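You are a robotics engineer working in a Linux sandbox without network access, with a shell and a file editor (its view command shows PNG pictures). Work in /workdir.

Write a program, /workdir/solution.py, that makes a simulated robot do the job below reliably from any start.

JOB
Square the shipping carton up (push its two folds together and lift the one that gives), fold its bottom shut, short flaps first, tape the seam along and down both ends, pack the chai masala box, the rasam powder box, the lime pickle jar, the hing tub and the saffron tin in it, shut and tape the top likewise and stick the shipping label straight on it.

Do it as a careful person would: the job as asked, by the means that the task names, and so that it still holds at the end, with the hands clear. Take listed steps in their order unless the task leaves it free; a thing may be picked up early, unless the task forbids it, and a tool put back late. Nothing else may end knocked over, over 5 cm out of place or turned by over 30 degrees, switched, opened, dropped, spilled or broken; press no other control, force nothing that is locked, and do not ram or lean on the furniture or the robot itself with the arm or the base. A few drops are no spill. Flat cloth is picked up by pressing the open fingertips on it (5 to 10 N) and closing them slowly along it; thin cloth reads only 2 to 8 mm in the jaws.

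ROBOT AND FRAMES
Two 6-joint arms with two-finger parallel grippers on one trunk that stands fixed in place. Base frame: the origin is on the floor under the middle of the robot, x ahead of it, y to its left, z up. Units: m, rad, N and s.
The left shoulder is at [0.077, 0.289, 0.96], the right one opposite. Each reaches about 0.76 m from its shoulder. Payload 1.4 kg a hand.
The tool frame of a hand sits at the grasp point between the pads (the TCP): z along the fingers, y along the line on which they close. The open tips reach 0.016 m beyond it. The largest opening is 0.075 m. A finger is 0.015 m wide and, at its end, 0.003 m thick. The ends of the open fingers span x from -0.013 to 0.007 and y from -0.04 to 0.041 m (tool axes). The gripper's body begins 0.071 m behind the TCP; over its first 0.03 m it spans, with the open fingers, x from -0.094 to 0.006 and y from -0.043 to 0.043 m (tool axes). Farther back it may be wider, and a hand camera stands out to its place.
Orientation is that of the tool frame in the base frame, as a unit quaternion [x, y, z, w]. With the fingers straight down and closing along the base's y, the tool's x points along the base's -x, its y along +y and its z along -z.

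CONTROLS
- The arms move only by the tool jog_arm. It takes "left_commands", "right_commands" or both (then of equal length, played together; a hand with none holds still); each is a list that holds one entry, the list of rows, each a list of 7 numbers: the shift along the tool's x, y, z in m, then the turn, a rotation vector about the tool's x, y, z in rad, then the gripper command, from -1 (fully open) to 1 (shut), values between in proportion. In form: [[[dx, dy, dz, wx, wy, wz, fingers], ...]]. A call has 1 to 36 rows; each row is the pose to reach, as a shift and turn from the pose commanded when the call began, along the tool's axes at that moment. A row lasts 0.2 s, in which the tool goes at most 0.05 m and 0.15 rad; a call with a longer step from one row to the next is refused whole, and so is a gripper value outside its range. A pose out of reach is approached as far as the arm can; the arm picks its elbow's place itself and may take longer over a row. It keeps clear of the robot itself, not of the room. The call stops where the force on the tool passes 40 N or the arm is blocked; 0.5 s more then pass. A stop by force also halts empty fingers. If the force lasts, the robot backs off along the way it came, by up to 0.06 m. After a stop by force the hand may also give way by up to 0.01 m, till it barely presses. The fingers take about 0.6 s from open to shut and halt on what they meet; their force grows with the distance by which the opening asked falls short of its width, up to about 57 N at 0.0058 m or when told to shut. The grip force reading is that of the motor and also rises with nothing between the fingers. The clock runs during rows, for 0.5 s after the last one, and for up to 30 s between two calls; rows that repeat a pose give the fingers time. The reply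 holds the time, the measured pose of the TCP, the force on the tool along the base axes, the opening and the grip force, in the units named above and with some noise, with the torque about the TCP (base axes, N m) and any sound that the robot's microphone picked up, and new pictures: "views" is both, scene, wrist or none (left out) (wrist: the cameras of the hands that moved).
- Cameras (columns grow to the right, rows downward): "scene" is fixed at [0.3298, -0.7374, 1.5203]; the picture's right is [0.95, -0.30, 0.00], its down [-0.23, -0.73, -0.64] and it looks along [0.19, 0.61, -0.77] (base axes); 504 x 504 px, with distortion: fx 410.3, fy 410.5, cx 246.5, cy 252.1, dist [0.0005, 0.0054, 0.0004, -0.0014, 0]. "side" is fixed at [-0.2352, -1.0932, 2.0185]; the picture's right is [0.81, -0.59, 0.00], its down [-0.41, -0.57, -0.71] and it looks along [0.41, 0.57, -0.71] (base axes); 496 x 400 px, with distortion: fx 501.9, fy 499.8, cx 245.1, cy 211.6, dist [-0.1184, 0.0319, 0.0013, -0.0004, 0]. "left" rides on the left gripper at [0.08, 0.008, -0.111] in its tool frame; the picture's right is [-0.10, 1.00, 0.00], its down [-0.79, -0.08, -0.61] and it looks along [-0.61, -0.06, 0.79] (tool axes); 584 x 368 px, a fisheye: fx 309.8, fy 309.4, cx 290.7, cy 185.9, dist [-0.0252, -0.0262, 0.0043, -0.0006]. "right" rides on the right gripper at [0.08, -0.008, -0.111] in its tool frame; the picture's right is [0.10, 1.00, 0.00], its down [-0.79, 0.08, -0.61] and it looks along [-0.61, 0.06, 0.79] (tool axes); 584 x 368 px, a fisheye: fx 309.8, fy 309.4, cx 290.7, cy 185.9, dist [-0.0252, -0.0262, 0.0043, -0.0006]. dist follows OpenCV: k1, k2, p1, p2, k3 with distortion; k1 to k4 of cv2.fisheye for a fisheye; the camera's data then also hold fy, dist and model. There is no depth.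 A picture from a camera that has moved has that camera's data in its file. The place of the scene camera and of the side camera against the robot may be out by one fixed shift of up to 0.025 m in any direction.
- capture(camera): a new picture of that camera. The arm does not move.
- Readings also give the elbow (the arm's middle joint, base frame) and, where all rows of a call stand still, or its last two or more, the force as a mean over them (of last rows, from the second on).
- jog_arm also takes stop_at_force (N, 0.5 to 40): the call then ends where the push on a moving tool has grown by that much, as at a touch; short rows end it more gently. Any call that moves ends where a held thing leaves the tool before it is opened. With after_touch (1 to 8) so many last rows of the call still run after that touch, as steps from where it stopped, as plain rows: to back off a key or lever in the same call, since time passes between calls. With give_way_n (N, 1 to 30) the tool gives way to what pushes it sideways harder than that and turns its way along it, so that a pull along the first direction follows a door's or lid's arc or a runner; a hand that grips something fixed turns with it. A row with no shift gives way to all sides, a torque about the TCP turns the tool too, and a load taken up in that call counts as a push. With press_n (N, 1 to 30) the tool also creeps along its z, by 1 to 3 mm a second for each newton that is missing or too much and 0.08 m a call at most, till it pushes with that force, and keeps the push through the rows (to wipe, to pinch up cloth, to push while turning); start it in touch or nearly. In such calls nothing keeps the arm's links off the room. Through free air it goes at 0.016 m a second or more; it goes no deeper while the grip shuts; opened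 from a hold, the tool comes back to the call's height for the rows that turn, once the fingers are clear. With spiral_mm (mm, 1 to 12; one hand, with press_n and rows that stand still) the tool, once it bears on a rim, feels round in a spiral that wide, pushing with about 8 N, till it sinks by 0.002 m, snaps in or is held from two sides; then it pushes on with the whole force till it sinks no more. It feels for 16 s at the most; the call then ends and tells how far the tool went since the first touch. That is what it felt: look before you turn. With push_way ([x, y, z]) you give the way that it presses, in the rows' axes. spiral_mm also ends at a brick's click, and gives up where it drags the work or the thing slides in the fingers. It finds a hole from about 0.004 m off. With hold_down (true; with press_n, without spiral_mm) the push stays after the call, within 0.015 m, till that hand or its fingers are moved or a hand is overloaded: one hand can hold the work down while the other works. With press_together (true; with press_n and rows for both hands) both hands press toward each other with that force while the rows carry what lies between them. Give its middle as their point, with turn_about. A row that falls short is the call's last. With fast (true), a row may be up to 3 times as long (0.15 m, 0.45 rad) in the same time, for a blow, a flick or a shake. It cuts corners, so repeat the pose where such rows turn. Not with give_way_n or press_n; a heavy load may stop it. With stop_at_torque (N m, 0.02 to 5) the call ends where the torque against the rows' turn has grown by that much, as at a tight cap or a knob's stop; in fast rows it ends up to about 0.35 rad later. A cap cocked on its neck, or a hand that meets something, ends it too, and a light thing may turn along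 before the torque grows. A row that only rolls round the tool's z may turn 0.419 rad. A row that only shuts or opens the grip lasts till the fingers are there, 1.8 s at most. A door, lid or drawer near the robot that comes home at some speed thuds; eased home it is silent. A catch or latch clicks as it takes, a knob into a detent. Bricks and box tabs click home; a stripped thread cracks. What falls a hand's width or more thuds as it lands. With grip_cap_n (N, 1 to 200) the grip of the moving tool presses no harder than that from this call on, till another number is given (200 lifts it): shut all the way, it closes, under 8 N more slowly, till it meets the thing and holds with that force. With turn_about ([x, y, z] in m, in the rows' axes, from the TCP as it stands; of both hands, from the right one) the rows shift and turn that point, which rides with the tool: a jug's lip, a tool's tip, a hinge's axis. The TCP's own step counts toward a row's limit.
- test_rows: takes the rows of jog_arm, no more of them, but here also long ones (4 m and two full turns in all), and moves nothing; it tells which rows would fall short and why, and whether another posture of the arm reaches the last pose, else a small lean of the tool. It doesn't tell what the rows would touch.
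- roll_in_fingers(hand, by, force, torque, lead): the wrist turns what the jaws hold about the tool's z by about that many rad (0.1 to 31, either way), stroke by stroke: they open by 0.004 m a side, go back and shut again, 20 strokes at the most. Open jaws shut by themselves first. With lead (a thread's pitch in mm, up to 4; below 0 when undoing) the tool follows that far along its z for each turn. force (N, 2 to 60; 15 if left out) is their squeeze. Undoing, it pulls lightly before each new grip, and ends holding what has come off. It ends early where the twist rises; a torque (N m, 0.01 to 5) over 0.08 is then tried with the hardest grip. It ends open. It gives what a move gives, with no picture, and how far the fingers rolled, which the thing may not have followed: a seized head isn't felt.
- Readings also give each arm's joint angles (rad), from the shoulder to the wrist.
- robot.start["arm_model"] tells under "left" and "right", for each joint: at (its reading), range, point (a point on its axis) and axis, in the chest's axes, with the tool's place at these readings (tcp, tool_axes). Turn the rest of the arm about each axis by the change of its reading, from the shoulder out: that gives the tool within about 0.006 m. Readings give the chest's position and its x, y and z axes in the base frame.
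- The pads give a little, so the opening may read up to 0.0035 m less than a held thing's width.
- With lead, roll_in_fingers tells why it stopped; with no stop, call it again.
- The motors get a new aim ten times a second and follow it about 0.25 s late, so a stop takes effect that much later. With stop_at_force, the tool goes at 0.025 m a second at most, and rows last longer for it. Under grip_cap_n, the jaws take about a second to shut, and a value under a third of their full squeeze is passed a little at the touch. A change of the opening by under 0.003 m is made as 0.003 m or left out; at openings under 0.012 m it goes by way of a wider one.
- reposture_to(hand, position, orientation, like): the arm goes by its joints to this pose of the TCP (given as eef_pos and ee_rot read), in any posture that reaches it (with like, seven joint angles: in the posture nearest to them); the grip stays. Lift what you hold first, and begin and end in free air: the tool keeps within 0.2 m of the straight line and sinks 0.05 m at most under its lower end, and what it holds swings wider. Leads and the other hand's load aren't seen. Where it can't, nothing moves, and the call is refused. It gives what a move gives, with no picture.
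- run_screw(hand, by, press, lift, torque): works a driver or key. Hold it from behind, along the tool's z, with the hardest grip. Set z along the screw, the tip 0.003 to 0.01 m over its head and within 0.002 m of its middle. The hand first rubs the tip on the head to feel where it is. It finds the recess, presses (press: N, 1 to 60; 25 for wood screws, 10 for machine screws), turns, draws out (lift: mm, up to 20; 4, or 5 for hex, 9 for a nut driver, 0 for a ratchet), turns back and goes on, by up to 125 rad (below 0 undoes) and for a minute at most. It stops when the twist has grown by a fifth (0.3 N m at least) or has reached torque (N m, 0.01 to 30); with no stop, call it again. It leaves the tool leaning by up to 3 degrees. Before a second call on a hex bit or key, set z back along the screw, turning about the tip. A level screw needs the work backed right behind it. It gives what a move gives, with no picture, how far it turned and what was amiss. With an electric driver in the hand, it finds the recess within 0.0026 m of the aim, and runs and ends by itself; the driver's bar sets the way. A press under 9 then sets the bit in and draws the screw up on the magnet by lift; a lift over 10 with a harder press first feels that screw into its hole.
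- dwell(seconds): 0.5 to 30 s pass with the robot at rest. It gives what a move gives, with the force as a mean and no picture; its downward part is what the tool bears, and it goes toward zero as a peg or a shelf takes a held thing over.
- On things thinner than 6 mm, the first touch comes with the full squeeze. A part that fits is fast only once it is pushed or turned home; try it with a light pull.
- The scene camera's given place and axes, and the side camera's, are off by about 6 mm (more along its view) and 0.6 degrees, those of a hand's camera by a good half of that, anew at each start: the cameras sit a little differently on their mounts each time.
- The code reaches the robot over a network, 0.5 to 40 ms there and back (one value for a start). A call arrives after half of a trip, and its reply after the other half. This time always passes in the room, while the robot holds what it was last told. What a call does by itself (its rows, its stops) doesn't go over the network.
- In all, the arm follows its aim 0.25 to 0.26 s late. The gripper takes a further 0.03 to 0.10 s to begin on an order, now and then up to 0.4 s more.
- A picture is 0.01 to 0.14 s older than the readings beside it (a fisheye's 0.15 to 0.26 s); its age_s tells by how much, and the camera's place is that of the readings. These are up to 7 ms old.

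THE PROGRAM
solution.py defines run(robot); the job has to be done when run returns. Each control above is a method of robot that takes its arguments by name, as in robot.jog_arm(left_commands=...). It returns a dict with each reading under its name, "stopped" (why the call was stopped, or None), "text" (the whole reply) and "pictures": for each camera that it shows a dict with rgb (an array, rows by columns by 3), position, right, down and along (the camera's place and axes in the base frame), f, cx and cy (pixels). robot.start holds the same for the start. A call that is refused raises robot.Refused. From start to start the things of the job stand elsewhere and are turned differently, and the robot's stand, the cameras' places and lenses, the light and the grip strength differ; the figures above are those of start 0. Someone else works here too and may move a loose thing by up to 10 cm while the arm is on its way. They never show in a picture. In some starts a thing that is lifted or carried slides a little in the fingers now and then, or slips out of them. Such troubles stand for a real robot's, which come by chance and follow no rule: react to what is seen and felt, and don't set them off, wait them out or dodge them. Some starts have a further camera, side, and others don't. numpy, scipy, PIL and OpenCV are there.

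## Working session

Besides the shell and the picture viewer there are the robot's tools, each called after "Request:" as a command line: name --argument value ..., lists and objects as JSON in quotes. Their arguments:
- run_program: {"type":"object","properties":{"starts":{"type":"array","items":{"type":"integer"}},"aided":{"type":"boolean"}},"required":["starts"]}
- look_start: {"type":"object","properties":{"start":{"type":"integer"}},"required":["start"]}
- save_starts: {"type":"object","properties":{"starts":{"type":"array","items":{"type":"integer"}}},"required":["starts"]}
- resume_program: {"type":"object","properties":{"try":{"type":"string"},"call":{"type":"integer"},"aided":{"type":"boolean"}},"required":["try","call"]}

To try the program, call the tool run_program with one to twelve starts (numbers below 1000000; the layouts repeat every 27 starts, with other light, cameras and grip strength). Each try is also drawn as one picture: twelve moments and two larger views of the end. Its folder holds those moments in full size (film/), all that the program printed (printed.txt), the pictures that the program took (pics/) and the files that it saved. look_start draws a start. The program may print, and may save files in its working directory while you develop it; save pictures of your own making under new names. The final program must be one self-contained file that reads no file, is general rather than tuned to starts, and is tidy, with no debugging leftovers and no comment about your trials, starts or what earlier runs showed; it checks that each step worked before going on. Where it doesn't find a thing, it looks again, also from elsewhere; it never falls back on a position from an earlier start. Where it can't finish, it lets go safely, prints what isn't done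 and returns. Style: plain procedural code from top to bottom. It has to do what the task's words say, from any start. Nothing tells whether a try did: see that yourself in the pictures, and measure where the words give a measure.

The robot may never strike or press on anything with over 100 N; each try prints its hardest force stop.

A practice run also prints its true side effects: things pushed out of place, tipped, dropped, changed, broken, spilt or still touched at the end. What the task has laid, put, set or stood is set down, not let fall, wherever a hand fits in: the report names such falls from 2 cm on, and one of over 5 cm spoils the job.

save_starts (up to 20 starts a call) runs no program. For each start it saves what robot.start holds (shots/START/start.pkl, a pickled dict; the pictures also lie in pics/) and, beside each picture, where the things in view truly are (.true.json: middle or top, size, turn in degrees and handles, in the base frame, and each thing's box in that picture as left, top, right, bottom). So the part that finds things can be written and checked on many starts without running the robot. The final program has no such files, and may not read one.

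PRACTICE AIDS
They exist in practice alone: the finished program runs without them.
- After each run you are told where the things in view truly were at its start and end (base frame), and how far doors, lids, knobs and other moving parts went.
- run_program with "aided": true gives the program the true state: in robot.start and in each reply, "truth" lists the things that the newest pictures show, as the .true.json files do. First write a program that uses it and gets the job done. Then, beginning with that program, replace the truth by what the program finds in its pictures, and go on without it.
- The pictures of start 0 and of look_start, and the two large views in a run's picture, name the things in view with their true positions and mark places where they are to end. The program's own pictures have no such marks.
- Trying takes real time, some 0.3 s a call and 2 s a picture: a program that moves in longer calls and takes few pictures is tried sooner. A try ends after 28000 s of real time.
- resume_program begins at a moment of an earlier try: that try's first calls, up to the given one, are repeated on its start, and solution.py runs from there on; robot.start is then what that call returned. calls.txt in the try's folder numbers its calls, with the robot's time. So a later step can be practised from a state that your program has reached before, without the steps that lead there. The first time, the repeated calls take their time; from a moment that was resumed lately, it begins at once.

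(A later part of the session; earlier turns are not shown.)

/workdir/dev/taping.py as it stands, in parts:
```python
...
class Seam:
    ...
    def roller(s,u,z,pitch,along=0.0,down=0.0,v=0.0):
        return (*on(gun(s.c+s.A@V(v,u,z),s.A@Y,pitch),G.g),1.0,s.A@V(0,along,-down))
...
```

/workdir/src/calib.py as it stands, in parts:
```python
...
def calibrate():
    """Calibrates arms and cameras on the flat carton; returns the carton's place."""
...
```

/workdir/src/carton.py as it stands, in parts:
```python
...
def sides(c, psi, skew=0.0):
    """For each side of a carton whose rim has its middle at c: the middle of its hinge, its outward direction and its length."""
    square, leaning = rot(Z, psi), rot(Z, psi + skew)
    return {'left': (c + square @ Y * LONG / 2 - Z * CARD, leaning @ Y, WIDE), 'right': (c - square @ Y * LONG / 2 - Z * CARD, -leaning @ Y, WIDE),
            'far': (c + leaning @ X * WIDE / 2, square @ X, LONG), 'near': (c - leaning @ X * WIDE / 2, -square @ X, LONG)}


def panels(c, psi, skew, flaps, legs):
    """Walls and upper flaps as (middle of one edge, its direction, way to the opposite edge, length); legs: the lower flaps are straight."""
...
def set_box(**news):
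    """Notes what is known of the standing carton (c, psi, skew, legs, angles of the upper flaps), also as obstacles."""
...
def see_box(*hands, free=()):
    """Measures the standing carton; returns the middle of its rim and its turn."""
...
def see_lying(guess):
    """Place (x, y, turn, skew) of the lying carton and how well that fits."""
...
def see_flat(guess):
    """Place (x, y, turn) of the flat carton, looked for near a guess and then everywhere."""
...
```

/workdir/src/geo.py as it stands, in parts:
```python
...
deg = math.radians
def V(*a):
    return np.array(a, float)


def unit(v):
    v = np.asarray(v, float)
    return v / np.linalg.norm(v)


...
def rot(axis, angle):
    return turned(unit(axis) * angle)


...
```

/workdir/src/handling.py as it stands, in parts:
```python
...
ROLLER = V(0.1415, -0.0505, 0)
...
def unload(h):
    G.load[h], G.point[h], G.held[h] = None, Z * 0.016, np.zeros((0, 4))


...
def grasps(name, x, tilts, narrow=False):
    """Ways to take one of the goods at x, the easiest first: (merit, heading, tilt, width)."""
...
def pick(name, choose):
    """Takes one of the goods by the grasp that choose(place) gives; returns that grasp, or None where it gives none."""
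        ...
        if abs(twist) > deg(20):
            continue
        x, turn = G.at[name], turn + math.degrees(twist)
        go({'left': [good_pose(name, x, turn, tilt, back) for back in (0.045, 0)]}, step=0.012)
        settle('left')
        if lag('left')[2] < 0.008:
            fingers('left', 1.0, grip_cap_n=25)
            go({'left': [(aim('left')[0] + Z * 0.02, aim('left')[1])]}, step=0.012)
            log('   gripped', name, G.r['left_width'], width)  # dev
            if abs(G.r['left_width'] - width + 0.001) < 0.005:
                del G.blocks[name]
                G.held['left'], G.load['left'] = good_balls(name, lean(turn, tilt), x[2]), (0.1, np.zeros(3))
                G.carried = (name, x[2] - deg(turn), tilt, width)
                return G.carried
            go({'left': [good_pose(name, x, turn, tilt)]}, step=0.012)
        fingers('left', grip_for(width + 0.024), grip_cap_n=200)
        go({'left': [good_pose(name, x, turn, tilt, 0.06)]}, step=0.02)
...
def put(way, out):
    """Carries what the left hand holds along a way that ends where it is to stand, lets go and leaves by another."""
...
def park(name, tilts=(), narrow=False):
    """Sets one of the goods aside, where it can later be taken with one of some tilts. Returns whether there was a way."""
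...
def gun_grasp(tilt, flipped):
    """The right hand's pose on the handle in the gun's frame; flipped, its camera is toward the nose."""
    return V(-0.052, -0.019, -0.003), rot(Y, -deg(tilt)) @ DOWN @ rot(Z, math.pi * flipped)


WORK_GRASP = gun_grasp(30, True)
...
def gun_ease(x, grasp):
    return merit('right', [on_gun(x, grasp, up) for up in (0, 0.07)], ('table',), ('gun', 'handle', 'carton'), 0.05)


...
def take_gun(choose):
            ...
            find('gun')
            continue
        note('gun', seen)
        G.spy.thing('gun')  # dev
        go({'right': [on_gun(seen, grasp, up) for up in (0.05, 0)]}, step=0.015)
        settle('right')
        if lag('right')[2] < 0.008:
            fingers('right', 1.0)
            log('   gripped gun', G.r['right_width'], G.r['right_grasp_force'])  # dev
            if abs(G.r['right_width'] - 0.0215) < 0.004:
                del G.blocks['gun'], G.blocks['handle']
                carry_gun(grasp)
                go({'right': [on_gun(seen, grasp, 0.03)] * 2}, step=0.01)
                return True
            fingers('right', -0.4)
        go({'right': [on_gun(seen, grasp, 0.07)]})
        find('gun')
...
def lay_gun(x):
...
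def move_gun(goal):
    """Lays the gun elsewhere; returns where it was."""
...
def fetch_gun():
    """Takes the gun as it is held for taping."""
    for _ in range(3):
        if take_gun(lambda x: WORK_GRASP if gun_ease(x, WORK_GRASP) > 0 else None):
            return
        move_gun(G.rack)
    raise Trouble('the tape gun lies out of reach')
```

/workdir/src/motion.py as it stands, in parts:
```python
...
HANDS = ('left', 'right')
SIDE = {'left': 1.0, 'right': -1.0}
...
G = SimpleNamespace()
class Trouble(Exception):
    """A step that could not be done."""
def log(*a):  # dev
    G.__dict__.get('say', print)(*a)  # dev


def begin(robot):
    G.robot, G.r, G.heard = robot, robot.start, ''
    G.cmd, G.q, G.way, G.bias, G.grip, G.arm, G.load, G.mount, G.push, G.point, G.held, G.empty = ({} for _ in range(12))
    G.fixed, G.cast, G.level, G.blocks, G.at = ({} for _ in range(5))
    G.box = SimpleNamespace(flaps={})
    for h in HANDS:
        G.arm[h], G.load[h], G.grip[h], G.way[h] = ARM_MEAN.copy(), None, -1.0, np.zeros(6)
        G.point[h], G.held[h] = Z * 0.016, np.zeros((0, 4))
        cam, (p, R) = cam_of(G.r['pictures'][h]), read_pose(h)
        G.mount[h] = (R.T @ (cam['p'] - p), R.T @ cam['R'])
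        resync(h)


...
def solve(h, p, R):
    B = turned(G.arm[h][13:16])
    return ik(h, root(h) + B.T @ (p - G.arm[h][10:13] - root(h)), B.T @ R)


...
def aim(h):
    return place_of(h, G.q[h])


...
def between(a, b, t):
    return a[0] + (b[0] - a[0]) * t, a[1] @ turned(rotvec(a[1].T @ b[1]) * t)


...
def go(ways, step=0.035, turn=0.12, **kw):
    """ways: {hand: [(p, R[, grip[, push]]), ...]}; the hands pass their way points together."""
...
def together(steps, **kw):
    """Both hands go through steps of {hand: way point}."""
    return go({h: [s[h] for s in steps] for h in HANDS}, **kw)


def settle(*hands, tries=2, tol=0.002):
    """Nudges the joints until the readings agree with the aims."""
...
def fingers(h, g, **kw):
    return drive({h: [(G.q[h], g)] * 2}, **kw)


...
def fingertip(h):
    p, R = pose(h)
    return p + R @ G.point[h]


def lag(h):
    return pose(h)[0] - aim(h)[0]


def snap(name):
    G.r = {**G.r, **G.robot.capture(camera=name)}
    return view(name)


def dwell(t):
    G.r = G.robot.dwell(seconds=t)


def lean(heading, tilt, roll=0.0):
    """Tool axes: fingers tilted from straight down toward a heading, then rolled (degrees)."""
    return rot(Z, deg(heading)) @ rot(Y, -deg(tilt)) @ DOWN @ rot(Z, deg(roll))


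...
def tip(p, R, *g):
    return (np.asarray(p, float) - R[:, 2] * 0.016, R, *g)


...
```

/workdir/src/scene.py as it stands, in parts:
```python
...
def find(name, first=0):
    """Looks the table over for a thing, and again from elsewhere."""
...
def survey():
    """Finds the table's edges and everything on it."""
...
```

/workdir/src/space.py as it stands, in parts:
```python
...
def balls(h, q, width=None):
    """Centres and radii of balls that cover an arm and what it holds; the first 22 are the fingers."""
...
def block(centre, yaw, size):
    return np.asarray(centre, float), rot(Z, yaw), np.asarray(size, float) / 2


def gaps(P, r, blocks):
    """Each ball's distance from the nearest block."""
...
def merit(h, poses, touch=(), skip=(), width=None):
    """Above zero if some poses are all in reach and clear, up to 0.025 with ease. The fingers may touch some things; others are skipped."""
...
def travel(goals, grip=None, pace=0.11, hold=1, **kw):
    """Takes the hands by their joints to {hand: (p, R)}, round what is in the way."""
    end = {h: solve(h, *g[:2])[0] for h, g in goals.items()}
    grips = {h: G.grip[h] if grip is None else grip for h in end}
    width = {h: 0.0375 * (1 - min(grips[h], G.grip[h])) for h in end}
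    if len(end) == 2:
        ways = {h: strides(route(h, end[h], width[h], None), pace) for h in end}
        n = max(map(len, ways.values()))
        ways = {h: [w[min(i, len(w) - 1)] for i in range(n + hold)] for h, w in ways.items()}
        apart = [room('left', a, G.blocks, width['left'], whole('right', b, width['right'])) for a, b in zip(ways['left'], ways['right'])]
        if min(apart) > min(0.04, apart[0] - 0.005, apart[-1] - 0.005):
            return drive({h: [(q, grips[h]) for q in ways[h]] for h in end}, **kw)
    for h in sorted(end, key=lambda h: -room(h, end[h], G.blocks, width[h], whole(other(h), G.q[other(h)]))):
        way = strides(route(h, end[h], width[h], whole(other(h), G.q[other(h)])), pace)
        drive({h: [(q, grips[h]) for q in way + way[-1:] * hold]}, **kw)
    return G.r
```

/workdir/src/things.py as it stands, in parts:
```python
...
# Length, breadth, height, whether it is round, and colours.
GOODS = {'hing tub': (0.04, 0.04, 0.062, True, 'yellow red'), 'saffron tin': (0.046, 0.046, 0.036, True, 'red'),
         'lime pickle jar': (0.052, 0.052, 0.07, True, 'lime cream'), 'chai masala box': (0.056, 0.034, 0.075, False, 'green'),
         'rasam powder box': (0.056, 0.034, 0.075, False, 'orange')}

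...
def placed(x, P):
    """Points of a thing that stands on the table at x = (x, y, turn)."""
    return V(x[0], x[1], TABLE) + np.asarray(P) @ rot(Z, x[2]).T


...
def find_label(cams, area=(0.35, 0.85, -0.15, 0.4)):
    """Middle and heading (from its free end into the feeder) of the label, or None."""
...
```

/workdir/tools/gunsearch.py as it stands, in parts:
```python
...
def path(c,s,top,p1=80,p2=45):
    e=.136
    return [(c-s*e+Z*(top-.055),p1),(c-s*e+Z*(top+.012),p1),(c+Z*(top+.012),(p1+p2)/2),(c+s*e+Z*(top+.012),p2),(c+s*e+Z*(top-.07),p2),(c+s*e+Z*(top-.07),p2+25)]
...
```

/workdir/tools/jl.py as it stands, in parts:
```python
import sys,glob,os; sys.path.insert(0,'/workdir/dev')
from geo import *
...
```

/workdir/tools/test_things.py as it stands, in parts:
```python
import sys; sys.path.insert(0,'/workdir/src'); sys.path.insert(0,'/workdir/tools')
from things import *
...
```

```bash
cd /workdir/src && cat > erect.py <<'E'
from handling import *


def edge_pose(h, x, half, off, inward, along, gap=0.0, up=0.0, squeeze=0.0, down=0.0):
    """Shut fingertips on the table with their flat side against the left or right edge of the flat carton at x."""
    A, s = rot(Z, x[2]), SIDE[h]
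    up += math.sin(deg(along)) * (0.005 if along > 0 else -0.011)
    R = A @ rot(Y, -deg(along)) @ lean(-90 * s, inward, -90 * s)
    return (*tip(placed(x, V(off, s * (half + 0.003 + gap), up)), R), 1.0, A @ V(0, -s * squeeze, -down))


def drag_plan(x, goal):
    """A way to slide the flat carton toward a goal between two fingertips: by its folds, or by its ends while it lies crosswise.

    Returns the poses as a function of the share of the way, and where the carton then lies."""
    quarter = math.copysign(math.pi / 2, x[2]) if abs(x[2]) > deg(55) else 0.0
    half, start, end = 0.134 if quarter else 0.205, V(x[0], x[1], x[2] - quarter), V(*goal, -quarter / 2)
    leans = [V(inward, along) for inward in (12, 2, 22, -10) for along in (10, 20, 0, 30, -10, 40, -20, -30)]

    def ease(h, k, off, angles):
        return merit(h, [edge_pose(h, start + (end - start) * k, half, off, *angles, gap) for gap in (0, 0.02)], ('table', 'carton'), GOODS, 0.0)
    best = (-1, None, None)
    for off in (0, -0.05, 0.05, -0.1, 0.1):
        ends = {h: [max(leans, key=lambda a: ease(h, k, off, a)) for k in (0, 1)] for h in HANDS}
        worst = min(ease(h, k, off, a + (b - a) * k) for h, (a, b) in ends.items() for k in (0, 0.25, 0.5, 0.75, 1))
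        if worst > best[0] + 0.003:
            best = (worst, off, ends)
    worst, off, ends = best
    log('   drag', x.round(3), round(worst, 3), off, ends)  # dev

    def poses(k, **kw):
        return {h: edge_pose(h, start + (end - start) * k, half, off, *(a + (b - a) * k), **kw) for h, (a, b) in ends.items()}
    return poses, end + V(0, 0, quarter)


def flat_outline(x):
    return placed(x, [(a, b, 0.02) for a in np.linspace(-0.136, 0.136, 9) for b in np.linspace(-0.205, 0.205, 13)])


def choose_places():
    """Where the carton is opened and where it is worked on, clear of the label feeder, and where the gun waits."""
    feeder = [G.blocks['feeder'], G.blocks['label']]
    G.bench = next((V(0.47, y) for y in np.arange(-0.2, -0.28, -0.01) if gaps(flat_outline((0.47, y + 0.045, 0)), 0.01, feeder).min() > 0), V(0.47, -0.28))
    x = max(0.44, G.table[0] + 0.105)
    G.work = next((V(x, y) for y in np.arange(-0.14, -0.2, -0.01) if gaps(V(x, y, TABLE + 0.05)[None], 0.18, feeder)[0] > 0), V(x, -0.2))
    places = [V(x, y, deg(turn)) for y in (-0.6, -0.61, -0.59) for x in (0.5, 0.48, 0.52, 0.46) for turn in (38, 42, 34)]
    G.rack = max(places, key=lambda x: min(gun_ease(x, WORK_GRASP), gun_ease(x, gun_grasp(15, False)), placed(x, V(-0.15, -0.03, 0))[1] - G.table[2] + 0.02))
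    log('   places', G.bench, G.work, G.rack, G.table)  # dev


def clear_away(poses, points):
    """Sets aside the goods that are near some poses of the left hand or near some points."""
    P, r = (np.concatenate(a) for a in zip((points, np.full(len(points), 0.015)), *(balls('left', solve('left', *e[:2])[0], 0.0) for e in poses)))
    for _ in range(8):
        near = [name for name in GOODS if gaps(P, r, [G.blocks[name]]).min() < 0.012]
        if not near:
            return
        log('   in the way', near)  # dev
        if not any(park(name) for name in near + sorted(GOODS.keys() - near, key=lambda name: G.at[name][1])):
            break
    raise Trouble('the goods could not be cleared away')


def align(x):
    """Slides the flat carton to where it is opened; returns its place."""
    for _ in range(5):
        x[2] = (x[2] + math.pi) % (2 * math.pi) - math.pi
        if np.abs(x[:2] - G.bench).max() < 0.015 and abs(x[2]) < deg(4):
            return x
        poses, end = drag_plan(x, G.bench)
        clear_away([poses(k, gap=gap)['left'] for k, gap in ((0, 0.02), (0, 0), (0.5, 0), (1, 0))], np.vstack([flat_outline(x + (end - x) * k) for k in (0.25, 0.5, 1)]))
        travel(poses(0, gap=0.02, up=0.03), grip=1.0)
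        together([poses(0, gap=0.014, up=0.008)], step=0.012)
        settle(*HANDS)
        together([poses(0, gap=0.012, down=2), poses(0, down=2), poses(0, squeeze=3, down=3), poses(0, squeeze=6, down=3)], step=0.008)
        together([poses(k, squeeze=6, down=3) for k in (0.5, 1, 1)], step=0.012, turn=0.06)
        log('   dragged', *((lag(h) * 1000).round() for h in HANDS))  # dev
        together([poses(1, squeeze=2, down=2), poses(1), poses(1, gap=0.012, up=0.005), poses(1, gap=0.015, up=0.04)], step=0.012)
        G.blocks['carton'] = block((*end[:2], TABLE + 0.007), end[2], (0.272, 0.41, 0.014))
        x = see_flat(end)
    raise Trouble('the flat carton could not be slid into place')


def fold_poses(x, along):
    """Poses of both fingertips on the folds of the carton at x as a function of the walls' angle.

    tilt is that of the lower long wall, which rolls on its right corner; that corner lies at y."""
    A = rot(Z, x[2])
    first = {'left': A @ rot(Y, -deg(along)) @ lean(-90, 15, -90), 'right': A @ rot(Y, -deg(5)) @ lean(90, -8, 90)}
    last = {'left': A @ rot(Y, -deg(30)) @ lean(-90, 35, -90), 'right': A @ rot(Y, -deg(12)) @ lean(90, 27, 90)}

    def poses(angle, tilt, y, squeeze=0.0, down=0.0, gap=0.0, up=0.0):
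        u, w = (V(0, math.cos(deg(a)), math.sin(deg(a))) for a in (tilt, 180 - angle + tilt))
        corner, n, k = V(0, y, 0.004), V(0, w[2], -w[1]), min(1, angle / 60)
        at = {'left': corner + LONG * u + (0.012 * w + 0.007 * n if angle > 80 else 0.003 * u - Z * 0.004),
              'right': corner + (WIDE - 0.012 * (angle > 70) + 0.003 * (1 - k)) * w - 0.007 * k * n - Z * 0.003 * (angle == 0)}
        share, push = {'left': (angle - 45) / 40, 'right': (angle - 15) / 60}, A @ unit(at['right'] - at['left']) * squeeze
        return {h: (*tip(placed(x, at[h] + V(0, SIDE[h] * gap, up)), between((X, first[h]), (X, last[h]), np.clip(share[h], 0, 1))[1]), 1.0,
                    SIDE[h] * push - Z * down * (h == 'left')) for h in HANDS}
    return poses


def crack(poses, force):
    """Pushes the two folds together and lifts the right one; returns whether it gave."""
    travel(poses(0, 0, -0.035, gap=0.015, up=0.04), grip=1.0)
    together([poses(0, 0, -0.035, gap=0.012, up=0.008)], step=0.012)
    settle(*HANDS)
    together([poses(0, 0, -0.035, 0, 3, gap=0.008)] + [poses(0, 0, -0.035, squeeze, 5) for squeeze in (0, 3, 5, 8, 8)], step=0.005)
    steps = [poses(0, 0, -0.035, squeeze, 6) for squeeze in (8, *np.linspace(10, force, 8), *np.linspace(force, 14, 4))]
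    for s in steps:
        s['right'] = (s['right'][0] + Z * 0.034, *s['right'][1:3], s['right'][3] - Z)
    together(steps, step=0.006)
    apart = np.linalg.norm(fingertip('left') - fingertip('right'))
    log('   crack', force, round(apart, 3), *((fingertip(h)[2] - TABLE).round(3) for h in HANDS))  # dev
    return apart > 0.37 and fingertip('right')[2] > TABLE + 0.02


def bend_open(poses):
    """Raises the walls and bends them well past square, since they spring back."""
    together([poses(20, 0, -0.035, 12, 5), poses(30, 0, -0.04, 11, 5), poses(45, 0, -0.05, 9, 4), poses(60, 0, -0.06, 7, 4), poses(75, 0, -0.07, 4, 2)], step=0.012)
    log('   75', round(np.linalg.norm(fingertip('left') - fingertip('right')), 3), *((lag(h) * 1000).round() for h in HANDS))  # dev
    over = [(85, 5, -0.06), (100, 20, -0.05), (110, 30, -0.04), (120, 38, -0.02), (135, 50, 0), (150, 62, 0.02)]
    together([poses(*e, 3) for e in over], step=0.012)
    log('   150', round(np.linalg.norm(fingertip('left') - fingertip('right')), 3), *((lag(h) * 1000).round() for h in HANDS))  # dev
    dwell(1)
    together([poses(*e) for e in (over[4], over[3], over[1], (90, 0, -0.06))], step=0.012)
    go({'left': [(aim('left')[0] + V(0, 0.03, 0.03), aim('left')[1])], 'right': [(aim('right')[0] + V(0, -0.11, 0.04), aim('right')[1])]})


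def note_lying(x):
    G.lying = x
    G.blocks['carton'] = block((*x[:2], TABLE + WIDE / 2 * math.cos(x[3])), x[2], (0.272, LONG - WIDE * math.sin(x[3]), WIDE * math.cos(x[3]) + 0.004))


def square_up():
    """Opens the flat carton to a tube that lies on a long wall."""
    x = see_flat(G.flat)
    for attempt in range(4):
        x = align(x)
        along = max((12, 18, 24, 30, 36), key=lambda a: merit('left', [fold_poses(x, a)(0, 0, -0.035, gap=0.015)['left']], ('table', 'carton'), GOODS, 0.0))
        poses = fold_poses(x, along)
        clear_away([poses(0, 0, -0.035, gap=gap)['left'] for gap in (0, 0.02)], flat_outline(x))
        if crack(poses, 29 + 2 * attempt):
            bend_open(poses)
        else:
            together([poses(0, 0, -0.035, gap=0.01, up=0.03), poses(0, 0, -0.035, gap=0.015, up=0.06)])
        guess = V(*placed(x, V(0, 0.035, 0))[:2], x[2], deg(-18))
        note_lying(guess)
        seen, sure = see_lying(guess)
        note_lying(seen)
        if sure > 0.9 and seen[3] > deg(-35):
            return
        x = see_flat(x)
    raise Trouble('the carton would not open')


def pinched(h):
    """Whether a hand's shut fingers hold card or paper."""
    return G.r[h + '_width'] > 0.0012 or G.r[h + '_grasp_force'] > 1.12 * G.empty[h]


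def raise_poses(x, goal):
    """The right hand's poses for standing the lying carton on its top flaps: it takes the upper bottom flap and draws the far edge toward a goal."""
    pivot, high = placed(x, V(0.133, WIDE / 2 * math.sin(x[3]), 0.005)), WIDE * math.cos(x[3]) - 0.002

    def at(k, tilt, wrist, bend=None, lower=0.0, off=0.0, grip=1.0):
        A = rot(Z, x[2] * (1 - k))
        hinge = pivot + (goal - pivot) * k + A @ rot(Y, deg(tilt)) @ V(-0.183, 0, high) - Z * lower
        B, F = A @ rot(Y, deg(90 - wrist)), A @ rot(Y, deg(90 - wrist if bend is None else bend))
        return tip(hinge - F @ X * FLAP + (B @ V(0.028, 0, off) if grip > 0.65 else (B + F) @ X * 0.014), B @ rot(Z, deg(-10)) @ lean(0, 90, -90), grip)
    p, R, _ = at(0, 0, 55, 0, 0, 0.012)
    reach = [(p - rot(Z, x[2]) @ X * 0.06, R, -1.0), (p, R, -1.0)]
    pinch = [(*at(0, 0, 55, 21, 0, 0.01)[:2], 0.2), at(0, 0, 55, grip=0.7)] + [at(0, 0, 55)] * 3
    drag = [at(k, tilt, 55 - 10 * k, None, 0.004 * k) for k, tilt in ((0.1, 4), (0.3, 12), (0.5, 21), (0.75, 32), (1, 42))]
    over = [at(1, tilt, 45 - 17 * (tilt - 42) / 48, tilt + 2, 0.008, 0, grip) for tilt, grip in ((48, 0.6), (55, 0.4), (62, 0.2), (70, 0), (80, -0.2), (88, -0.4))]
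    p, R, _ = over[-1]
    return reach, pinch, drag, over + [(p + V(-0.01, 0, 0.025), R, -0.8), (p + V(-0.03, 0, 0.05), R, -0.8)]


def stand_up():
    """Stands the lying carton up, bottom flaps on top."""
    for _ in range(3):
        goal = V(max(0.335, G.table[0] + 0.012), G.work[1] - 0.055, TABLE)
        reach, pinch, drag, over = raise_poses(G.lying, goal)
        travel({'right': reach[0]}, grip=-1.0)
        go({'right': reach[1:]}, step=0.02)
        go({'right': pinch}, step=0.008)
        log('   pinch', G.r['right_width'], G.r['right_grasp_force'])  # dev
        if pinched('right'):
            go({'right': drag}, step=0.015)
            go({'right': over}, step=0.012)
            set_box(c=V(goal[0] + 0.135, goal[1] + 0.03), psi=0.0, skew=deg(-20), legs=True, left=0, right=0, far=-5, near=0)
            see_box(*HANDS, free=('skew',))
            if G.box.sure > 0.9:
                return
            for name in panels(G.box.c, 0, 0, G.box.flaps, True):
                del G.blocks[name]
        else:
            go({'right': reach[::-1]}, step=0.02)
        x, sure = see_lying(G.lying)
        note_lying(x)
        if sure < 0.85:
            break
    raise Trouble('the carton could not be stood up')
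E
cat > fold.py <<'E'
from erect import *


def spot(box, v, u, z):
    """A point by the middle of a carton's rim: v across, u along it to the left, z up."""
    return box[0] + rot(Z, box[1]) @ V(v, u, z)


def flap_pose(box, name, tilt, off, bend, ahead=0.0, grip=1.0, down=0.0, skew=0.0, deep=0.055):
    """Fingers astride an upper flap, off from its middle toward the hand; the flap is bent inward, and the hand by some degrees more."""
    hinge, n, _ = sides(*box, skew)[name]
    axis = np.cross(n, Z)
    way = axis * np.sign(axis @ rot(Z, box[1]) @ (X if name in HANDS else -Y))
    R = rot(axis, deg(bend + ahead)) @ lean(math.degrees(math.atan2(way[1], way[0])), tilt)
    return (*tip(hinge - way * off + rot(axis, deg(bend)) @ Z * deep, R), grip, -Z * down)


def pinch_flap(h, name, tilt, off, ahead=0.0, wide=-0.6, free=()):
    """Takes an upper flap between the fingers; returns the carton's place."""
    for _ in range(3):
        box, bend = (G.box.c, G.box.psi), G.box.flaps[name]

        def at(share, grip, **kw):
            return flap_pose(box, name, tilt, off, bend, ahead * share, grip, skew=G.box.skew, **kw)
        travel({h: at(1, wide, deep=0.115)}, grip=wide)
        go({h: [at(1, wide), at(0.7, 0.2), at(0.3, 0.7), at(0, 1.0), at(0, 1.0)]}, step=0.012, turn=0.08)
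        if G.r[h + '_grasp_force'] < 30:
            fingers(h, 0.7)
            fingers(h, 1.0)
        log('   pinch', name, G.r[h + '_width'], G.r[h + '_grasp_force'], (lag(h) * 1000).round())  # dev
        if pinched(h) and G.r[h + '_width'] < 0.006:
            return box
        go({h: [at(0, wide), at(1, wide, deep=0.115)]}, step=0.015)
        see_box(h, free=(*free, name))
    raise Trouble(f'the {name} flap could not be taken')


def crease_short():
    """Bends the short flaps of the loose tube one by one; held down by them, it is pulled square and to its place."""
    for name, ahead, tilt in (('right', 0, 28), ('left', 15, 30)):
        c, _ = pinch_flap('right', name, tilt, 0.0, ahead, -1.0, ('skew',))
        box, skew = (V(*G.work, c[2]), 0.0), G.box.skew

        def at(bend, ahead, share, **kw):
            return flap_pose(box, name, tilt, 0.0, bend, ahead, skew=skew * share, **kw)
        go({'right': [at(0, 0, 1, down=-1), at(0, 0, 1, down=3), at(5, 10, 0.8, down=5), at(20, 14, 0.4, down=6), at(35, 14, 0, down=6), at(45, 14, 0, down=6),
                      at(25, 0, 0, down=1), at(22, 0, 0, grip=0.0), at(22, 0, 0, grip=0.0, deep=0.125)]}, step=0.01, turn=0.08)
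        set_box(c=box[0], psi=0.0, skew=0.0, **{name: 25})
        see_box(*HANDS, free=('skew', name))


def short_pose(h, box, bend, torque=0.0, gap=0.0):
    """Shut fingertips that push a short flap inward."""
    A, s, a = rot(Z, box[1]), SIDE[h], deg(bend)
    n, up = V(0, s * math.cos(a), math.sin(a)), V(0, -s * math.sin(a), math.cos(a))
    R = A @ (lean(-90, 42) @ rot(X, deg(-22)) if h == 'left' else rot(Y, deg(-4)) @ lean(90, 42, 180))
    return (*tip(spot(box, *(V(0, s * LONG / 2, -CARD) + up * 0.06 + n * (0.006 + gap))), R), 1.0, -A @ n * torque / 0.06)


def fold_short():
    """Folds both short flaps at once; they spring back about half way."""
    for _ in range(3):
        box, first = (G.box.c, G.box.psi), min(G.box.flaps[h] for h in HANDS)

        def at(*a, **kw):
            return {h: short_pose(h, box, *a, **kw) for h in HANDS}
        torque = 0.25 if first < 15 else 0.15
        travel(at(first, gap=0.04), grip=1.0)
        together([at(first), at(first + 7, torque * 0.6), at(first + 17, torque), at(first + 30, torque), *(at(bend, 0.2) for bend in (60, 75, 90, 103) if bend > first + 30)], step=0.012)
        log('   short', *((lag(h) * 1000).round() for h in HANDS))  # dev
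        together([at(80, 0.05), at(60), at(45, gap=0.02)], step=0.015)
        set_box(left=52, right=52)
        see_box(*HANDS, free=HANDS)
        if min(G.box.flaps[h] for h in HANDS) > 35:
            return
    raise Trouble('the short flaps would not fold')


def bar_pose(box, up, u, v, tilt, down=0.0):
    """The right hand upside down, so that its fingertips and the corner of its body bear on flaps like a bar."""
    R = rot(Z, box[1]) @ rot(Y, deg(-2)) @ lean(90, tilt, 180)
    return spot(box, v, u, up) - R @ V(-0.013, 0, 0.016), R, 1.0, -Z * down


def hold_pose(box, up, down=0.0):
    """The left hand's open fingertips, one on each long flap."""
    return (*tip(spot(box, 0, 0.085, up), rot(Z, box[1]) @ lean(-90, 54)), -1.0, -Z * down)


def leave_flap():
    p, R = aim('left')
    go({'left': [(p, R, 0.65, 0 * Z), (p, R), (p, R), (p + rot(Z, G.box.psi) @ V(0, 0.06, 0.012), R)]}, step=0.012)


def fold_long():
    """Folds the long flaps over the short ones; in the end the left hand holds them down."""
    box = pinch_flap('left', 'far', 70, 0.09)

    def far(bend, ahead, down):
        return flap_pose(box, 'far', 70, 0.09, bend, ahead, down=down)

    def bridge(up, u, down=0.0):
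        return bar_pose(box, up, u, -0.026, 47, down)

    def bar(up, v, down=0.0):
        return bar_pose(box, up, 0.025, v, 50, down)
    go({'left': [far(0, 0, 3)]})
    travel({'right': bridge(0.1, -0.03)}, grip=1.0)
    go({'right': [bridge(0.08, 0.075), bridge(0.05, 0.072, 1), bridge(-0.002, 0.067, 5)]}, step=0.012)
    log('   bridge', (lag('right') * 1000).round())  # dev
    go({'left': [far(5, 6, 5), far(20, 8, 6), far(40, 5, 5)]}, step=0.01, turn=0.08)
    log('   far 40', (lag('left') * 1000).round())  # dev
    go({'right': [bridge(0.04, 0.067), bridge(0.09, 0.04)]}, step=0.012)
    go({'left': [far(55, 2, 4), far(64, 0, 4)], 'right': [bar(0.085, 0), bar(0.075, 0.031)]}, step=0.01, turn=0.08)
    settle('right')
    go({'right': [bar(0.048, 0.031, 1), bar(0.038, 0.031, 6)]}, step=0.012)
    leave_flap()
    go({'right': [bar(0.018, 0.033, 8), bar(0.01, 0.036, 10)]}, step=0.012)
    log('   far shut', (lag('right') * 1000).round())  # dev
    set_box(left=90, right=90, far=90)
    see_box('left')
    box = pinch_flap('left', 'near', 78, 0.09)

    def near(bend, ahead, down):
        return flap_pose(box, 'near', 78, 0.09, bend, ahead, down=down)
    go({'left': [near(5, 6, 3), near(20, 8, 4), near(50, 5, 4)]}, step=0.01, turn=0.08)
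    log('   near 50', (lag('left') * 1000).round())  # dev
    go({'right': [bar(0.04, 0.036, 2), bar(0.09, 0.036), bar(0.085, 0.002)]}, step=0.012)
    go({'left': [near(64, 0, 4)]}, step=0.01, turn=0.08)
    settle('right')
    go({'right': [bar(0.06, 0.002, 1), bar(0.047, 0.002, 5), bar(0.037, 0.002, 11)]}, step=0.012)
    leave_flap()
    go({'right': [bar(0.018, 0, 13), bar(0.008, 0, 14)]}, step=0.012)
    log('   both shut', (lag('right') * 1000).round())  # dev
    set_box(near=90)
    box = see_box('left')
    travel({'left': hold_pose(box, 0.04)}, grip=-1.0)
    go({'left': [hold_pose(box, 0.004)] + [hold_pose(box, 0.002, down) for down in (4, 8, 12)]}, step=0.012)
    go({'right': [bar(0.02, 0, 5), bar(0.03, 0), bar(0.1, 0)]}, step=0.012)
    log('   held', (lag('left') * 1000).round())  # dev
    see_box('right', free=('far', 'near'))
    if min(G.box.flaps['far'], G.box.flaps['near']) < 70:
        raise Trouble('the long flaps are not down')
    set_box(far=90, near=90)
E
cat > seal.py <<'E'
from fold import *

# The gun hangs a little lower and to one side of where the arm's readings have it (across the seam, along it, up).
GUN_SAG = V(0.0, 0.0, 0.0)


def roller_pose(box, u, z, pitch, along=0.0, down=0.0, v=0.0):
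    """The right hand's pose with the gun's roller over the seam, nose down by some degrees, and its push."""
    A = rot(Z, box[1])
    R = A @ rot(X, deg(pitch)) @ np.column_stack([-Y, Z, -X])
    return spot(box, v, u, z) + R @ (G.grasp[0] - ROLLER), R @ G.grasp[1], 1.0, A @ V(0, along, -down)


def rips(ways, **kw):
    """Moves the hands slowly; returns whether tape was heard to come off the roll."""
    G.heard = ''
    go(ways, **{'step': 0.008, 'turn': 0.08, **kw})
    return 'rip' in G.heard


def tack():
    """Tapes the right half of the seam while the left hand holds the long flaps down."""
    box = (G.box.c, G.box.psi)
    for v in (0, 0.012, -0.012, 0.024, -0.024):
        def at(u, z, *push):
            return roller_pose(box, u, z, 85, *push, v=v)
        travel({'right': at(-0.1, 0.05)}, pace=0.08)
        settle('right')
        G.spy.gun('tack')  # dev
        stuck = rips({'right': [at(-0.1, 0.016), at(-0.1, 0.014, 0, 5), at(-0.1, 0.014, 0, 10), at(-0.1, 0.014, 0, 10), at(-0.085, 0.014, 2, 10)]})
        stuck = stuck and rips({'right': [at(-0.01, 0.014, 2, 10)]})
        u = -0.01 if stuck else -0.085
        go({'right': [at(u, 0.014, 0, 4), at(u, 0.02), at(u - 0.01, 0.06), at(-0.1, 0.09), at(-0.17, 0.06)]}, step=0.02)
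        if stuck:
            go({'left': [hold_pose(box, 0.002, 5), hold_pose(box, 0.004), hold_pose(box, 0.06)]}, step=0.015)
            see_box('left', free=('far', 'near'))
            if min(G.box.flaps['far'], G.box.flaps['near']) < 70:
                raise Trouble('the tape did not hold the flaps')
            set_box(far=90, near=90)
            return v
    raise Trouble('the tape would not stick')


def end_pose(box, v=0.0, gap=0.0, push=0.0, up=0.0):
    """The left hand's shut fingertips on the left end wall."""
    A = rot(Z, box[1])
    return (*tip(spot(box, v, LONG / 2 + 0.005 + gap, up - 0.032), A @ lean(-90, 45, -90)), 1.0, -A @ Y * push)


def turn_box(goal, turn):
    """Slides and turns the shut carton between the left fingertips and the gun's roller."""
    for _ in range(3):
        c, psi = G.box.c, G.box.psi
        if np.abs(c[:2] - goal).max() < 0.015 and abs(psi - turn) < deg(4):
            return
        off = 0.012 * np.sign(turn - psi) * (abs(turn - psi) > deg(8))

        def at(k, gap=0.0, push=0.0, up=0.0):
            box = (c + (V(*goal, c[2]) - c) * k, psi + (turn - psi) * k)
            return {'left': end_pose(box, off, gap, push, up), 'right': roller_pose(box, -0.134 - gap, up - 0.04, 85, push, v=-off)}
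        travel(at(0, 0.03), grip=1.0, pace=0.08)
        together([at(0), at(0, 0, 2), at(0, 0, 3.5)], step=0.008)
        together([at(k, 0, 3.5) for k in (0.2, 0.4, 0.6, 0.8, 1, 1)], step=0.012, turn=0.07)
        together([at(1), at(1, 0.025), at(1, 0.03, 0, 0.05)], step=0.015)
        set_box(c=goal, psi=turn)
        see_box('left')


def brace_pose(box, gap=0.0, down=0.0, along=0.0):
    """The left hand astride the far edge, with one pad on the top."""
    R = rot(Z, box[1]) @ lean(-145, 42, -90)
    return spot(box, 0.05, 0, 0.002 + gap) - R @ V(0, -0.0375, 0.016), R, -1.0, rot(Z, box[1]) @ V(0, along, -down)


def strip(v):
    """One strip of tape up the right end, along the seam and down the left end, while the left hand holds the carton."""
    held = (G.box.c, G.box.psi)
    travel({'left': brace_pose(held, 0.03)}, grip=-1.0)
    settle('left')
    G.point['left'] = V(0, -0.0375, 0.016)
    go({'left': [brace_pose(held, 0.002)] + [brace_pose(held, 0, down) for down in (6, 12, 12)]}, step=0.01)
    box = see_box()

    def press(s, z, pitch, v):
        """Presses the roller on an end wall till the tape sticks; returns how far to the side that was."""
        for side in v + V(0, 0.012, -0.012, 0.024, -0.024):
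            go({'right': [roller_pose(box, s * 0.142, z, pitch, v=side)]}, step=0.012)
            shares = (0.1, 0.4, 0.7, 1, 1)
            if rips({'right': [roller_pose(box, s * 0.134, z, pitch, -s * 9 * k, v=side) for k in shares], 'left': [brace_pose(held, 0, 12, s * 3 * k) for k in shares]}):
                return side
            ease(s, z, pitch, side)
        raise Trouble('the tape would not stick on an end of the carton')

    def ease(s, z, pitch, v):
        go({'right': [roller_pose(box, s * u, z, pitch, -s * push, v=v) for u, push in ((0.134, 4.5), (0.136, 0), (0.143, 0))],
            'left': [brace_pose(held, 0, 12, s * 1.5), brace_pose(held, 0, 12)]}, step=0.008)

    def at(*a):
        return roller_pose(box, *a, v=v)
    travel({'right': at(-0.155, -0.044, 85)}, pace=0.08)
    settle('right')
    G.spy.gun('strip')  # dev
    v = press(-1, -0.044, 85, v)
    laid = [rips({'right': [at(-0.134, -0.018, 82, 9, -1)]})]
    ease(-1, -0.013, 80, v)
    laid.append(rips({'right': [at(-0.138, 0.024, 74), at(-0.095, 0.024, 74), at(-0.095, 0.014, 74, 0, 5), at(-0.095, 0.014, 74, 0, 10), at(-0.07, 0.014, 72, 1, 10)]}))
    laid.append(rips({'right': [at(0, 0.014, 65, 1, 10)]}))
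    laid.append(rips({'right': [at(0.05, 0.014, 55, 1, 10)]}))
    laid.append(rips({'right': [at(0.114, 0.014, 42, 1, 10)]}))
    G.spy.gun('edge')  # dev
    go({'right': [at(0.114, 0.014, 42, 0, 4), at(0.116, 0.02, 40), at(0.145, 0.018, 40), at(0.145, -0.016, 40)]}, step=0.008)
    v = press(1, -0.016, 40, v - 0.004)
    laid.append(rips({'right': [at(0.134, -0.046, 40, -9, 1)]}))
    G.spy.gun('leg')  # dev
    ease(1, -0.046, 40, v)
    go({'right': [at(0.16, -0.04, 50), at(0.16, 0.09, 70)]}, step=0.015)
    go({'left': [brace_pose(held, 0, 6), brace_pose(held), brace_pose(held, 0.04)]}, step=0.02)
    G.point['left'] = Z * 0.016
    travel({'left': LOOKOUT['left']})
    go({'right': [at(0, 0.07, 70), at(-0.15, 0.06, 70)]}, step=0.025)
    log('   laid', laid)  # dev
    see_box('left')
    return all(laid)


def seal(turn):
    """Tapes the seam that is on top, turning the carton by some degrees so that the gun reaches both ends."""
    fetch_gun()
    v = tack()
    for _ in range(2):
        turn_box(G.work, deg(turn))
        if strip(v):
            return
    raise Trouble('the tape is not down all along')


def clamp_pose(h, p, psi, turn, gap=0.0, squeeze=0.0):
    """Shut fingertips on an end wall, on an axis through p that the carton can swing round; the hand is turned about that axis."""
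    A, s = rot(Z, psi), SIDE[h]
    R = A @ rot(Y, deg(turn - (60 if h == 'left' else 75))) @ lean(-90 * s, *((55, 0) if h == 'left' else (45, 180)))
    return (*tip(p + A @ Y * s * (0.128 + gap), R), 1.0, -s * squeeze * A @ Y)


def flip():
    """Turns the carton over: held off its middle, it swings round as it is lifted, and is set down on its taped bottom."""
    def at(p, psi, *a):
        return {h: clamp_pose(h, p, psi, *a) for h in HANDS}

    def over(dx, z, *a):
        return at(V(G.work[0] + dx, G.work[1], TABLE + z), 0.0, *a)
    box = see_box(*HANDS)
    p = spot(box, -0.012, 0, -RIM - 0.036)
    travel(at(p, box[1], 0, 0.026), grip=1.0)
    settle(*HANDS)
    together([at(p, box[1], 0, 0, squeeze) for squeeze in (0, 2, 5, 10, 10)], step=0.008)
    together([over(0, 0.14, 0, 0, 10)] + [over(0, 0.175, 0, 0, 10)] * 6 + [over(0, 0.175, 45, 0, 10)] * 2 + [over(0, 0.175, 85, 0, 10)] * 3, step=0.008)
    together([over(0, 0.13, 85, 0, 10), over(0.02, 0.11, 85, 0, 10), over(0.02, 0.085, 85, 0, 10)], step=0.008)
    together([over(0.02, 0.085, 85, 0, 5), over(0.02, 0.085, 85), over(0.02, 0.1, 85, 0.03)], step=0.008)
    set_box(c=G.work - (0.02, 0), psi=0.0, skew=0.0, legs=False, **dict.fromkeys(SIDES, 0))
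    see_box(*HANDS)
    if G.box.sure < 0.9:
        raise Trouble('the carton did not come to stand on its bottom')
E
cat > pack.py <<'E'
from seal import *

# Places in the carton (across, along), in the order they are filled, with the tilts of the hand that reach them and the goods that go there.
SLOTS = [(0.03, -0.088, (45, 41, 49), ('hing tub', 'saffron tin')), (-0.027, -0.086, (45, 41, 49), ('hing tub', 'saffron tin')),
         (0.0, -0.033, (30, 26, 34), ('lime pickle jar',)),
         (0.03, 0.078, (8, 3, 13), ('chai masala box', 'rasam powder box')), (-0.03, 0.078, (8, 3, 13), ('chai masala box', 'rasam powder box'))]


def way_in(name, v, u, turn, tilt):
    """The left hand's way down into the open carton with one of the goods, as steep as its reach allows."""
    box = (G.box.c, G.box.psi)
    p = spot(box, v, u, TABLE + 0.012 + GOODS[name][2] - 0.012 - box[0][2])
    middle = rot(Z, box[1]) @ V(-0.6 * v, np.clip(u, -0.07, 0.07) - u, 0)

    def steep(p):
        return p, lean(turn, next((t for t in range(tilt, 76, 2) if solve('left', p, lean(turn, t))[1] > 0.2), 76))
    return [steep(p + middle + Z * 0.2), steep(p + middle + Z * 0.11), (p + middle * 0.7 + Z * 0.05, lean(turn, tilt)), (p, lean(turn, tilt))]


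def pack_one(name, v, u, tilts):
    """Puts one of the goods at a place in the carton; returns whether it could be taken for that."""
    def ease(turn, tilt, width):
        return merit('left', way_in(name, v, u, turn, tilt)[1:], (), ('table', name), width + 0.012)

    def choose(x):
        ways = {}
        for grasp in grasps(name, x, tilts, True):
            ways.setdefault(grasp[2], grasp)
        turns = math.degrees(G.box.psi) - 90 + V(0, 5, -5, 10, -10, 15, -15, 20)
        best = max(((min(ease(turn, g[2], g[3]), g[0] + 0.005), turn, g) for g in ways.values() for turn in turns), key=lambda e: e[0], default=None)
        if best: log('   slot', name, round(best[0], 3), round(best[1]), np.round(best[2], 3))  # dev
        G.turn_in = best and best[1]
        return best and best[2]
    for _ in range(3):
        if not pick(name, choose):
            return False
        way = way_in(name, v, u, G.turn_in, G.carried[2])
        if put(way, way[-2::-1]):
            return True
        find(name)
    raise Trouble(f'the {name} keeps slipping')


def pack():
    """Packs the goods, the far end of the carton first."""
    left = list(GOODS)
    for v, u, tilts, kinds in SLOTS:
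        for _ in range(6):
            names = [name for name in kinds if name in left]
            done = next((name for name in names if pack_one(name, v, u, tilts)), None)
            if done:
                left.remove(done)
                break
            if not any(park(name, tilts, True) for name in names) and not any(park(name) for name in left if name not in names):
                break
        if not done:
            raise Trouble(f'the {names[0]} cannot be reached')
        see_box()
    for name in GOODS:
        del G.blocks[name]


def label_pose(p, turn, tilt, roll, grip=1.0):
    return tip(p, lean(turn, tilt, roll), grip)


def take_label():
    """Pinches the label's free end and draws it off the feeder; returns the hand's turn against the label, and its roll."""
    for _ in range(4):
        x = G.at['label']

        def at(way, back, up, grip=1.0):
            return label_pose(placed(x, V(-0.037, 0, 0.075 + up)) - rot(Z, x[2] + deg(way[0])) @ X * back, math.degrees(x[2]) + way[0], way[1], way[2], grip)
        ways = [(twist, tilt, roll) for twist in (0, -10, 10, -20, 20, -30) for tilt in (78, 70) for roll in (90, -90)]
        way = max(ways, key=lambda w: merit('left', [at(w, back, 0) for back in (0, 0.05)], ('feeder', 'label'), (), 0.024) - 2e-4 * abs(w[0]))
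        travel({'left': at(way, 0.05, 0.004)}, grip=0.35)
        settle('left')
        seen = find_label([snap(n) for n in ('left', *G.watchers)], (x[0] - 0.02, x[0] + 0.02, x[1] - 0.02, x[1] + 0.02))
        if seen is not None and np.linalg.norm((seen - x)[:2]) < 0.02:
            go({'left': [at(way, 0, 0, 0.35)]}, step=0.008)
            settle('left')
            fingers('left', 1.0)
            log('   pinch label', way, G.r['left_width'], G.r['left_grasp_force'])  # dev
            if pinched('left'):
                go({'left': [at(way, 0.02, 0.012)]}, step=0.005)
                go({'left': [at(way, 0.06, 0.04), at(way, 0.1, 0.09)]}, step=0.01)
                del G.blocks['label']
                return way[0], way[2]
            go({'left': [at(way, 0, 0, 0.35), at(way, 0.05, 0.004, 0.35)]}, step=0.012)
        find('label')
    raise Trouble('the label could not be taken')


def stick_label():
    """Lays the label lengthwise on the far long flap and dabs it down."""
    box = see_box(*HANDS)
    find('label')
    twist, roll = take_label()
    turn = math.degrees(box[1])

    def at(u, z, tilt=72, grip=1.0):
        return label_pose(spot(box, 0.042, u, z), turn - 90 + twist, tilt, roll, grip)

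    def dab(u, z, down=0.0, v=0.042):
        return (*tip(spot(box, v, u, z), lean(turn - 10, 25, -80)), 1.0, -Z * down)
    G.held['left'] = np.array([(0, 0.05 * np.sign(roll), 0.09, 0.04)])
    travel({'left': at(0.05, 0.1, 76)})
    unload('left')
    go({'left': [at(0.02, 0.085, 76)]}, step=0.015)
    settle('left')
    go({'left': [at(0.02, 0.055, 76), at(0.028, 0.04, 76), at(0.035, 0.022, 74), at(0.037, 0.01)]}, step=0.008)
    travel({'right': dab(-0.04, 0.05)}, grip=1.0)
    settle('right')
    go({'right': [dab(-0.04, 0.002), dab(-0.04, 0.002, 8), dab(-0.04, 0.002, 8)]}, step=0.008)
    go({'left': [at(0.037, 0.012, grip=0.75)] * 3 + [at(0.055, 0.014, grip=0.75), at(0.08, 0.018, grip=0.75)]}, step=0.005)
    go({'left': [at(0.14, 0.04, grip=0.75)]}, step=0.015)
    go({'right': [dab(-0.04, 0.002, 3), dab(-0.04, 0.02)]})
    travel({'left': LOOKOUT['left']}, grip=-1.0)
    for u in (-0.015, 0.015, 0.042):
        go({'right': [dab(u, 0.02), dab(u, 0.002), dab(u, 0.002, 7), dab(u, 0.002, 7), dab(u, 0.002, 2), dab(u, 0.02)]}, step=0.012)
    go({'right': [dab(0.042, 0.06)]})
E
cat > job.py <<'E'
from pack import *


def prepare():
    """Calibrates, looks round, and clears the gun and the goods out of the way."""
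    G.flat = calibrate()
    G.blocks['carton'] = block((*G.flat[:2], TABLE + 0.007), G.flat[2], (0.272, 0.41, 0.014))
    survey()
    choose_places()
    G.home = move_gun(G.rack)
    box = (V(*G.work, TABLE + 2 * RIM), 0.0)
    poses = [clamp_pose('left', V(*G.work, TABLE + z), 0.0, turn, 0.03) for z, turn in ((0.1, 0), (0.085, 85))]
    poses += [end_pose((box[0], deg(turn)), 0, 0.03) for turn in (0, 25, 50)]
    clear_away(poses, np.array([spot(box, 0.17 * math.cos(a), 0.17 * math.sin(a), -0.07) for a in np.arange(0, 6.28, 0.1)]))


def shut_bottom():
    crease_short()
    fold_short()
    fold_long()


def tape_bottom():
    seal(56)
    turn_box(G.work, 0.0)
    lay_gun(G.rack)


def shut_top():
    see_box(*HANDS)
    fold_short()
    fold_long()


def tape_top():
    seal(48)
    lay_gun(G.rack)


def tidy():
    move_gun(G.home)
    travel(LOOKOUT, grip=-1.0)


STEPS = [('clearing the table', prepare), ('squaring the carton up', square_up), ('standing it up', stand_up), ('folding its bottom shut', shut_bottom),
         ('taping the bottom', tape_bottom), ('turning it over', flip), ('packing', pack), ('folding its top shut', shut_top),
         ('taping the top', tape_top), ('sticking the label on', stick_label), ('putting the tape gun back', tidy)]
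E
python3 - <<'E'
s=open('/workdir/src/motion.py').read()
s=s.replace("    G.box = SimpleNamespace(flaps={})\n","    G.box, G.carried = SimpleNamespace(flaps={}), None\n")
open('/workdir/src/motion.py','w').write(s)
import sys; sys.path.insert(0,'/workdir/src'); sys.path.insert(0,'/workdir/dev')
import job
from geo import *
s=Y; a=deg(70); gx=-math.cos(a)*s-math.sin(a)*Z; gy=-math.sin(a)*s+math.cos(a)*Z
print(np.column_stack([gx,gy,np.cross(gx,gy)])); print(rot(X,a)@np.column_stack([-Y,Z,-X]))
E
```

```text
[[-0.      0.     -1.    ]
 [-0.342  -0.9397  0.    ]
 [-0.9397  0.342   0.    ]]
[[ 0.      0.     -1.    ]
 [-0.342  -0.9397  0.    ]
 [-0.9397  0.342   0.    ]]
```

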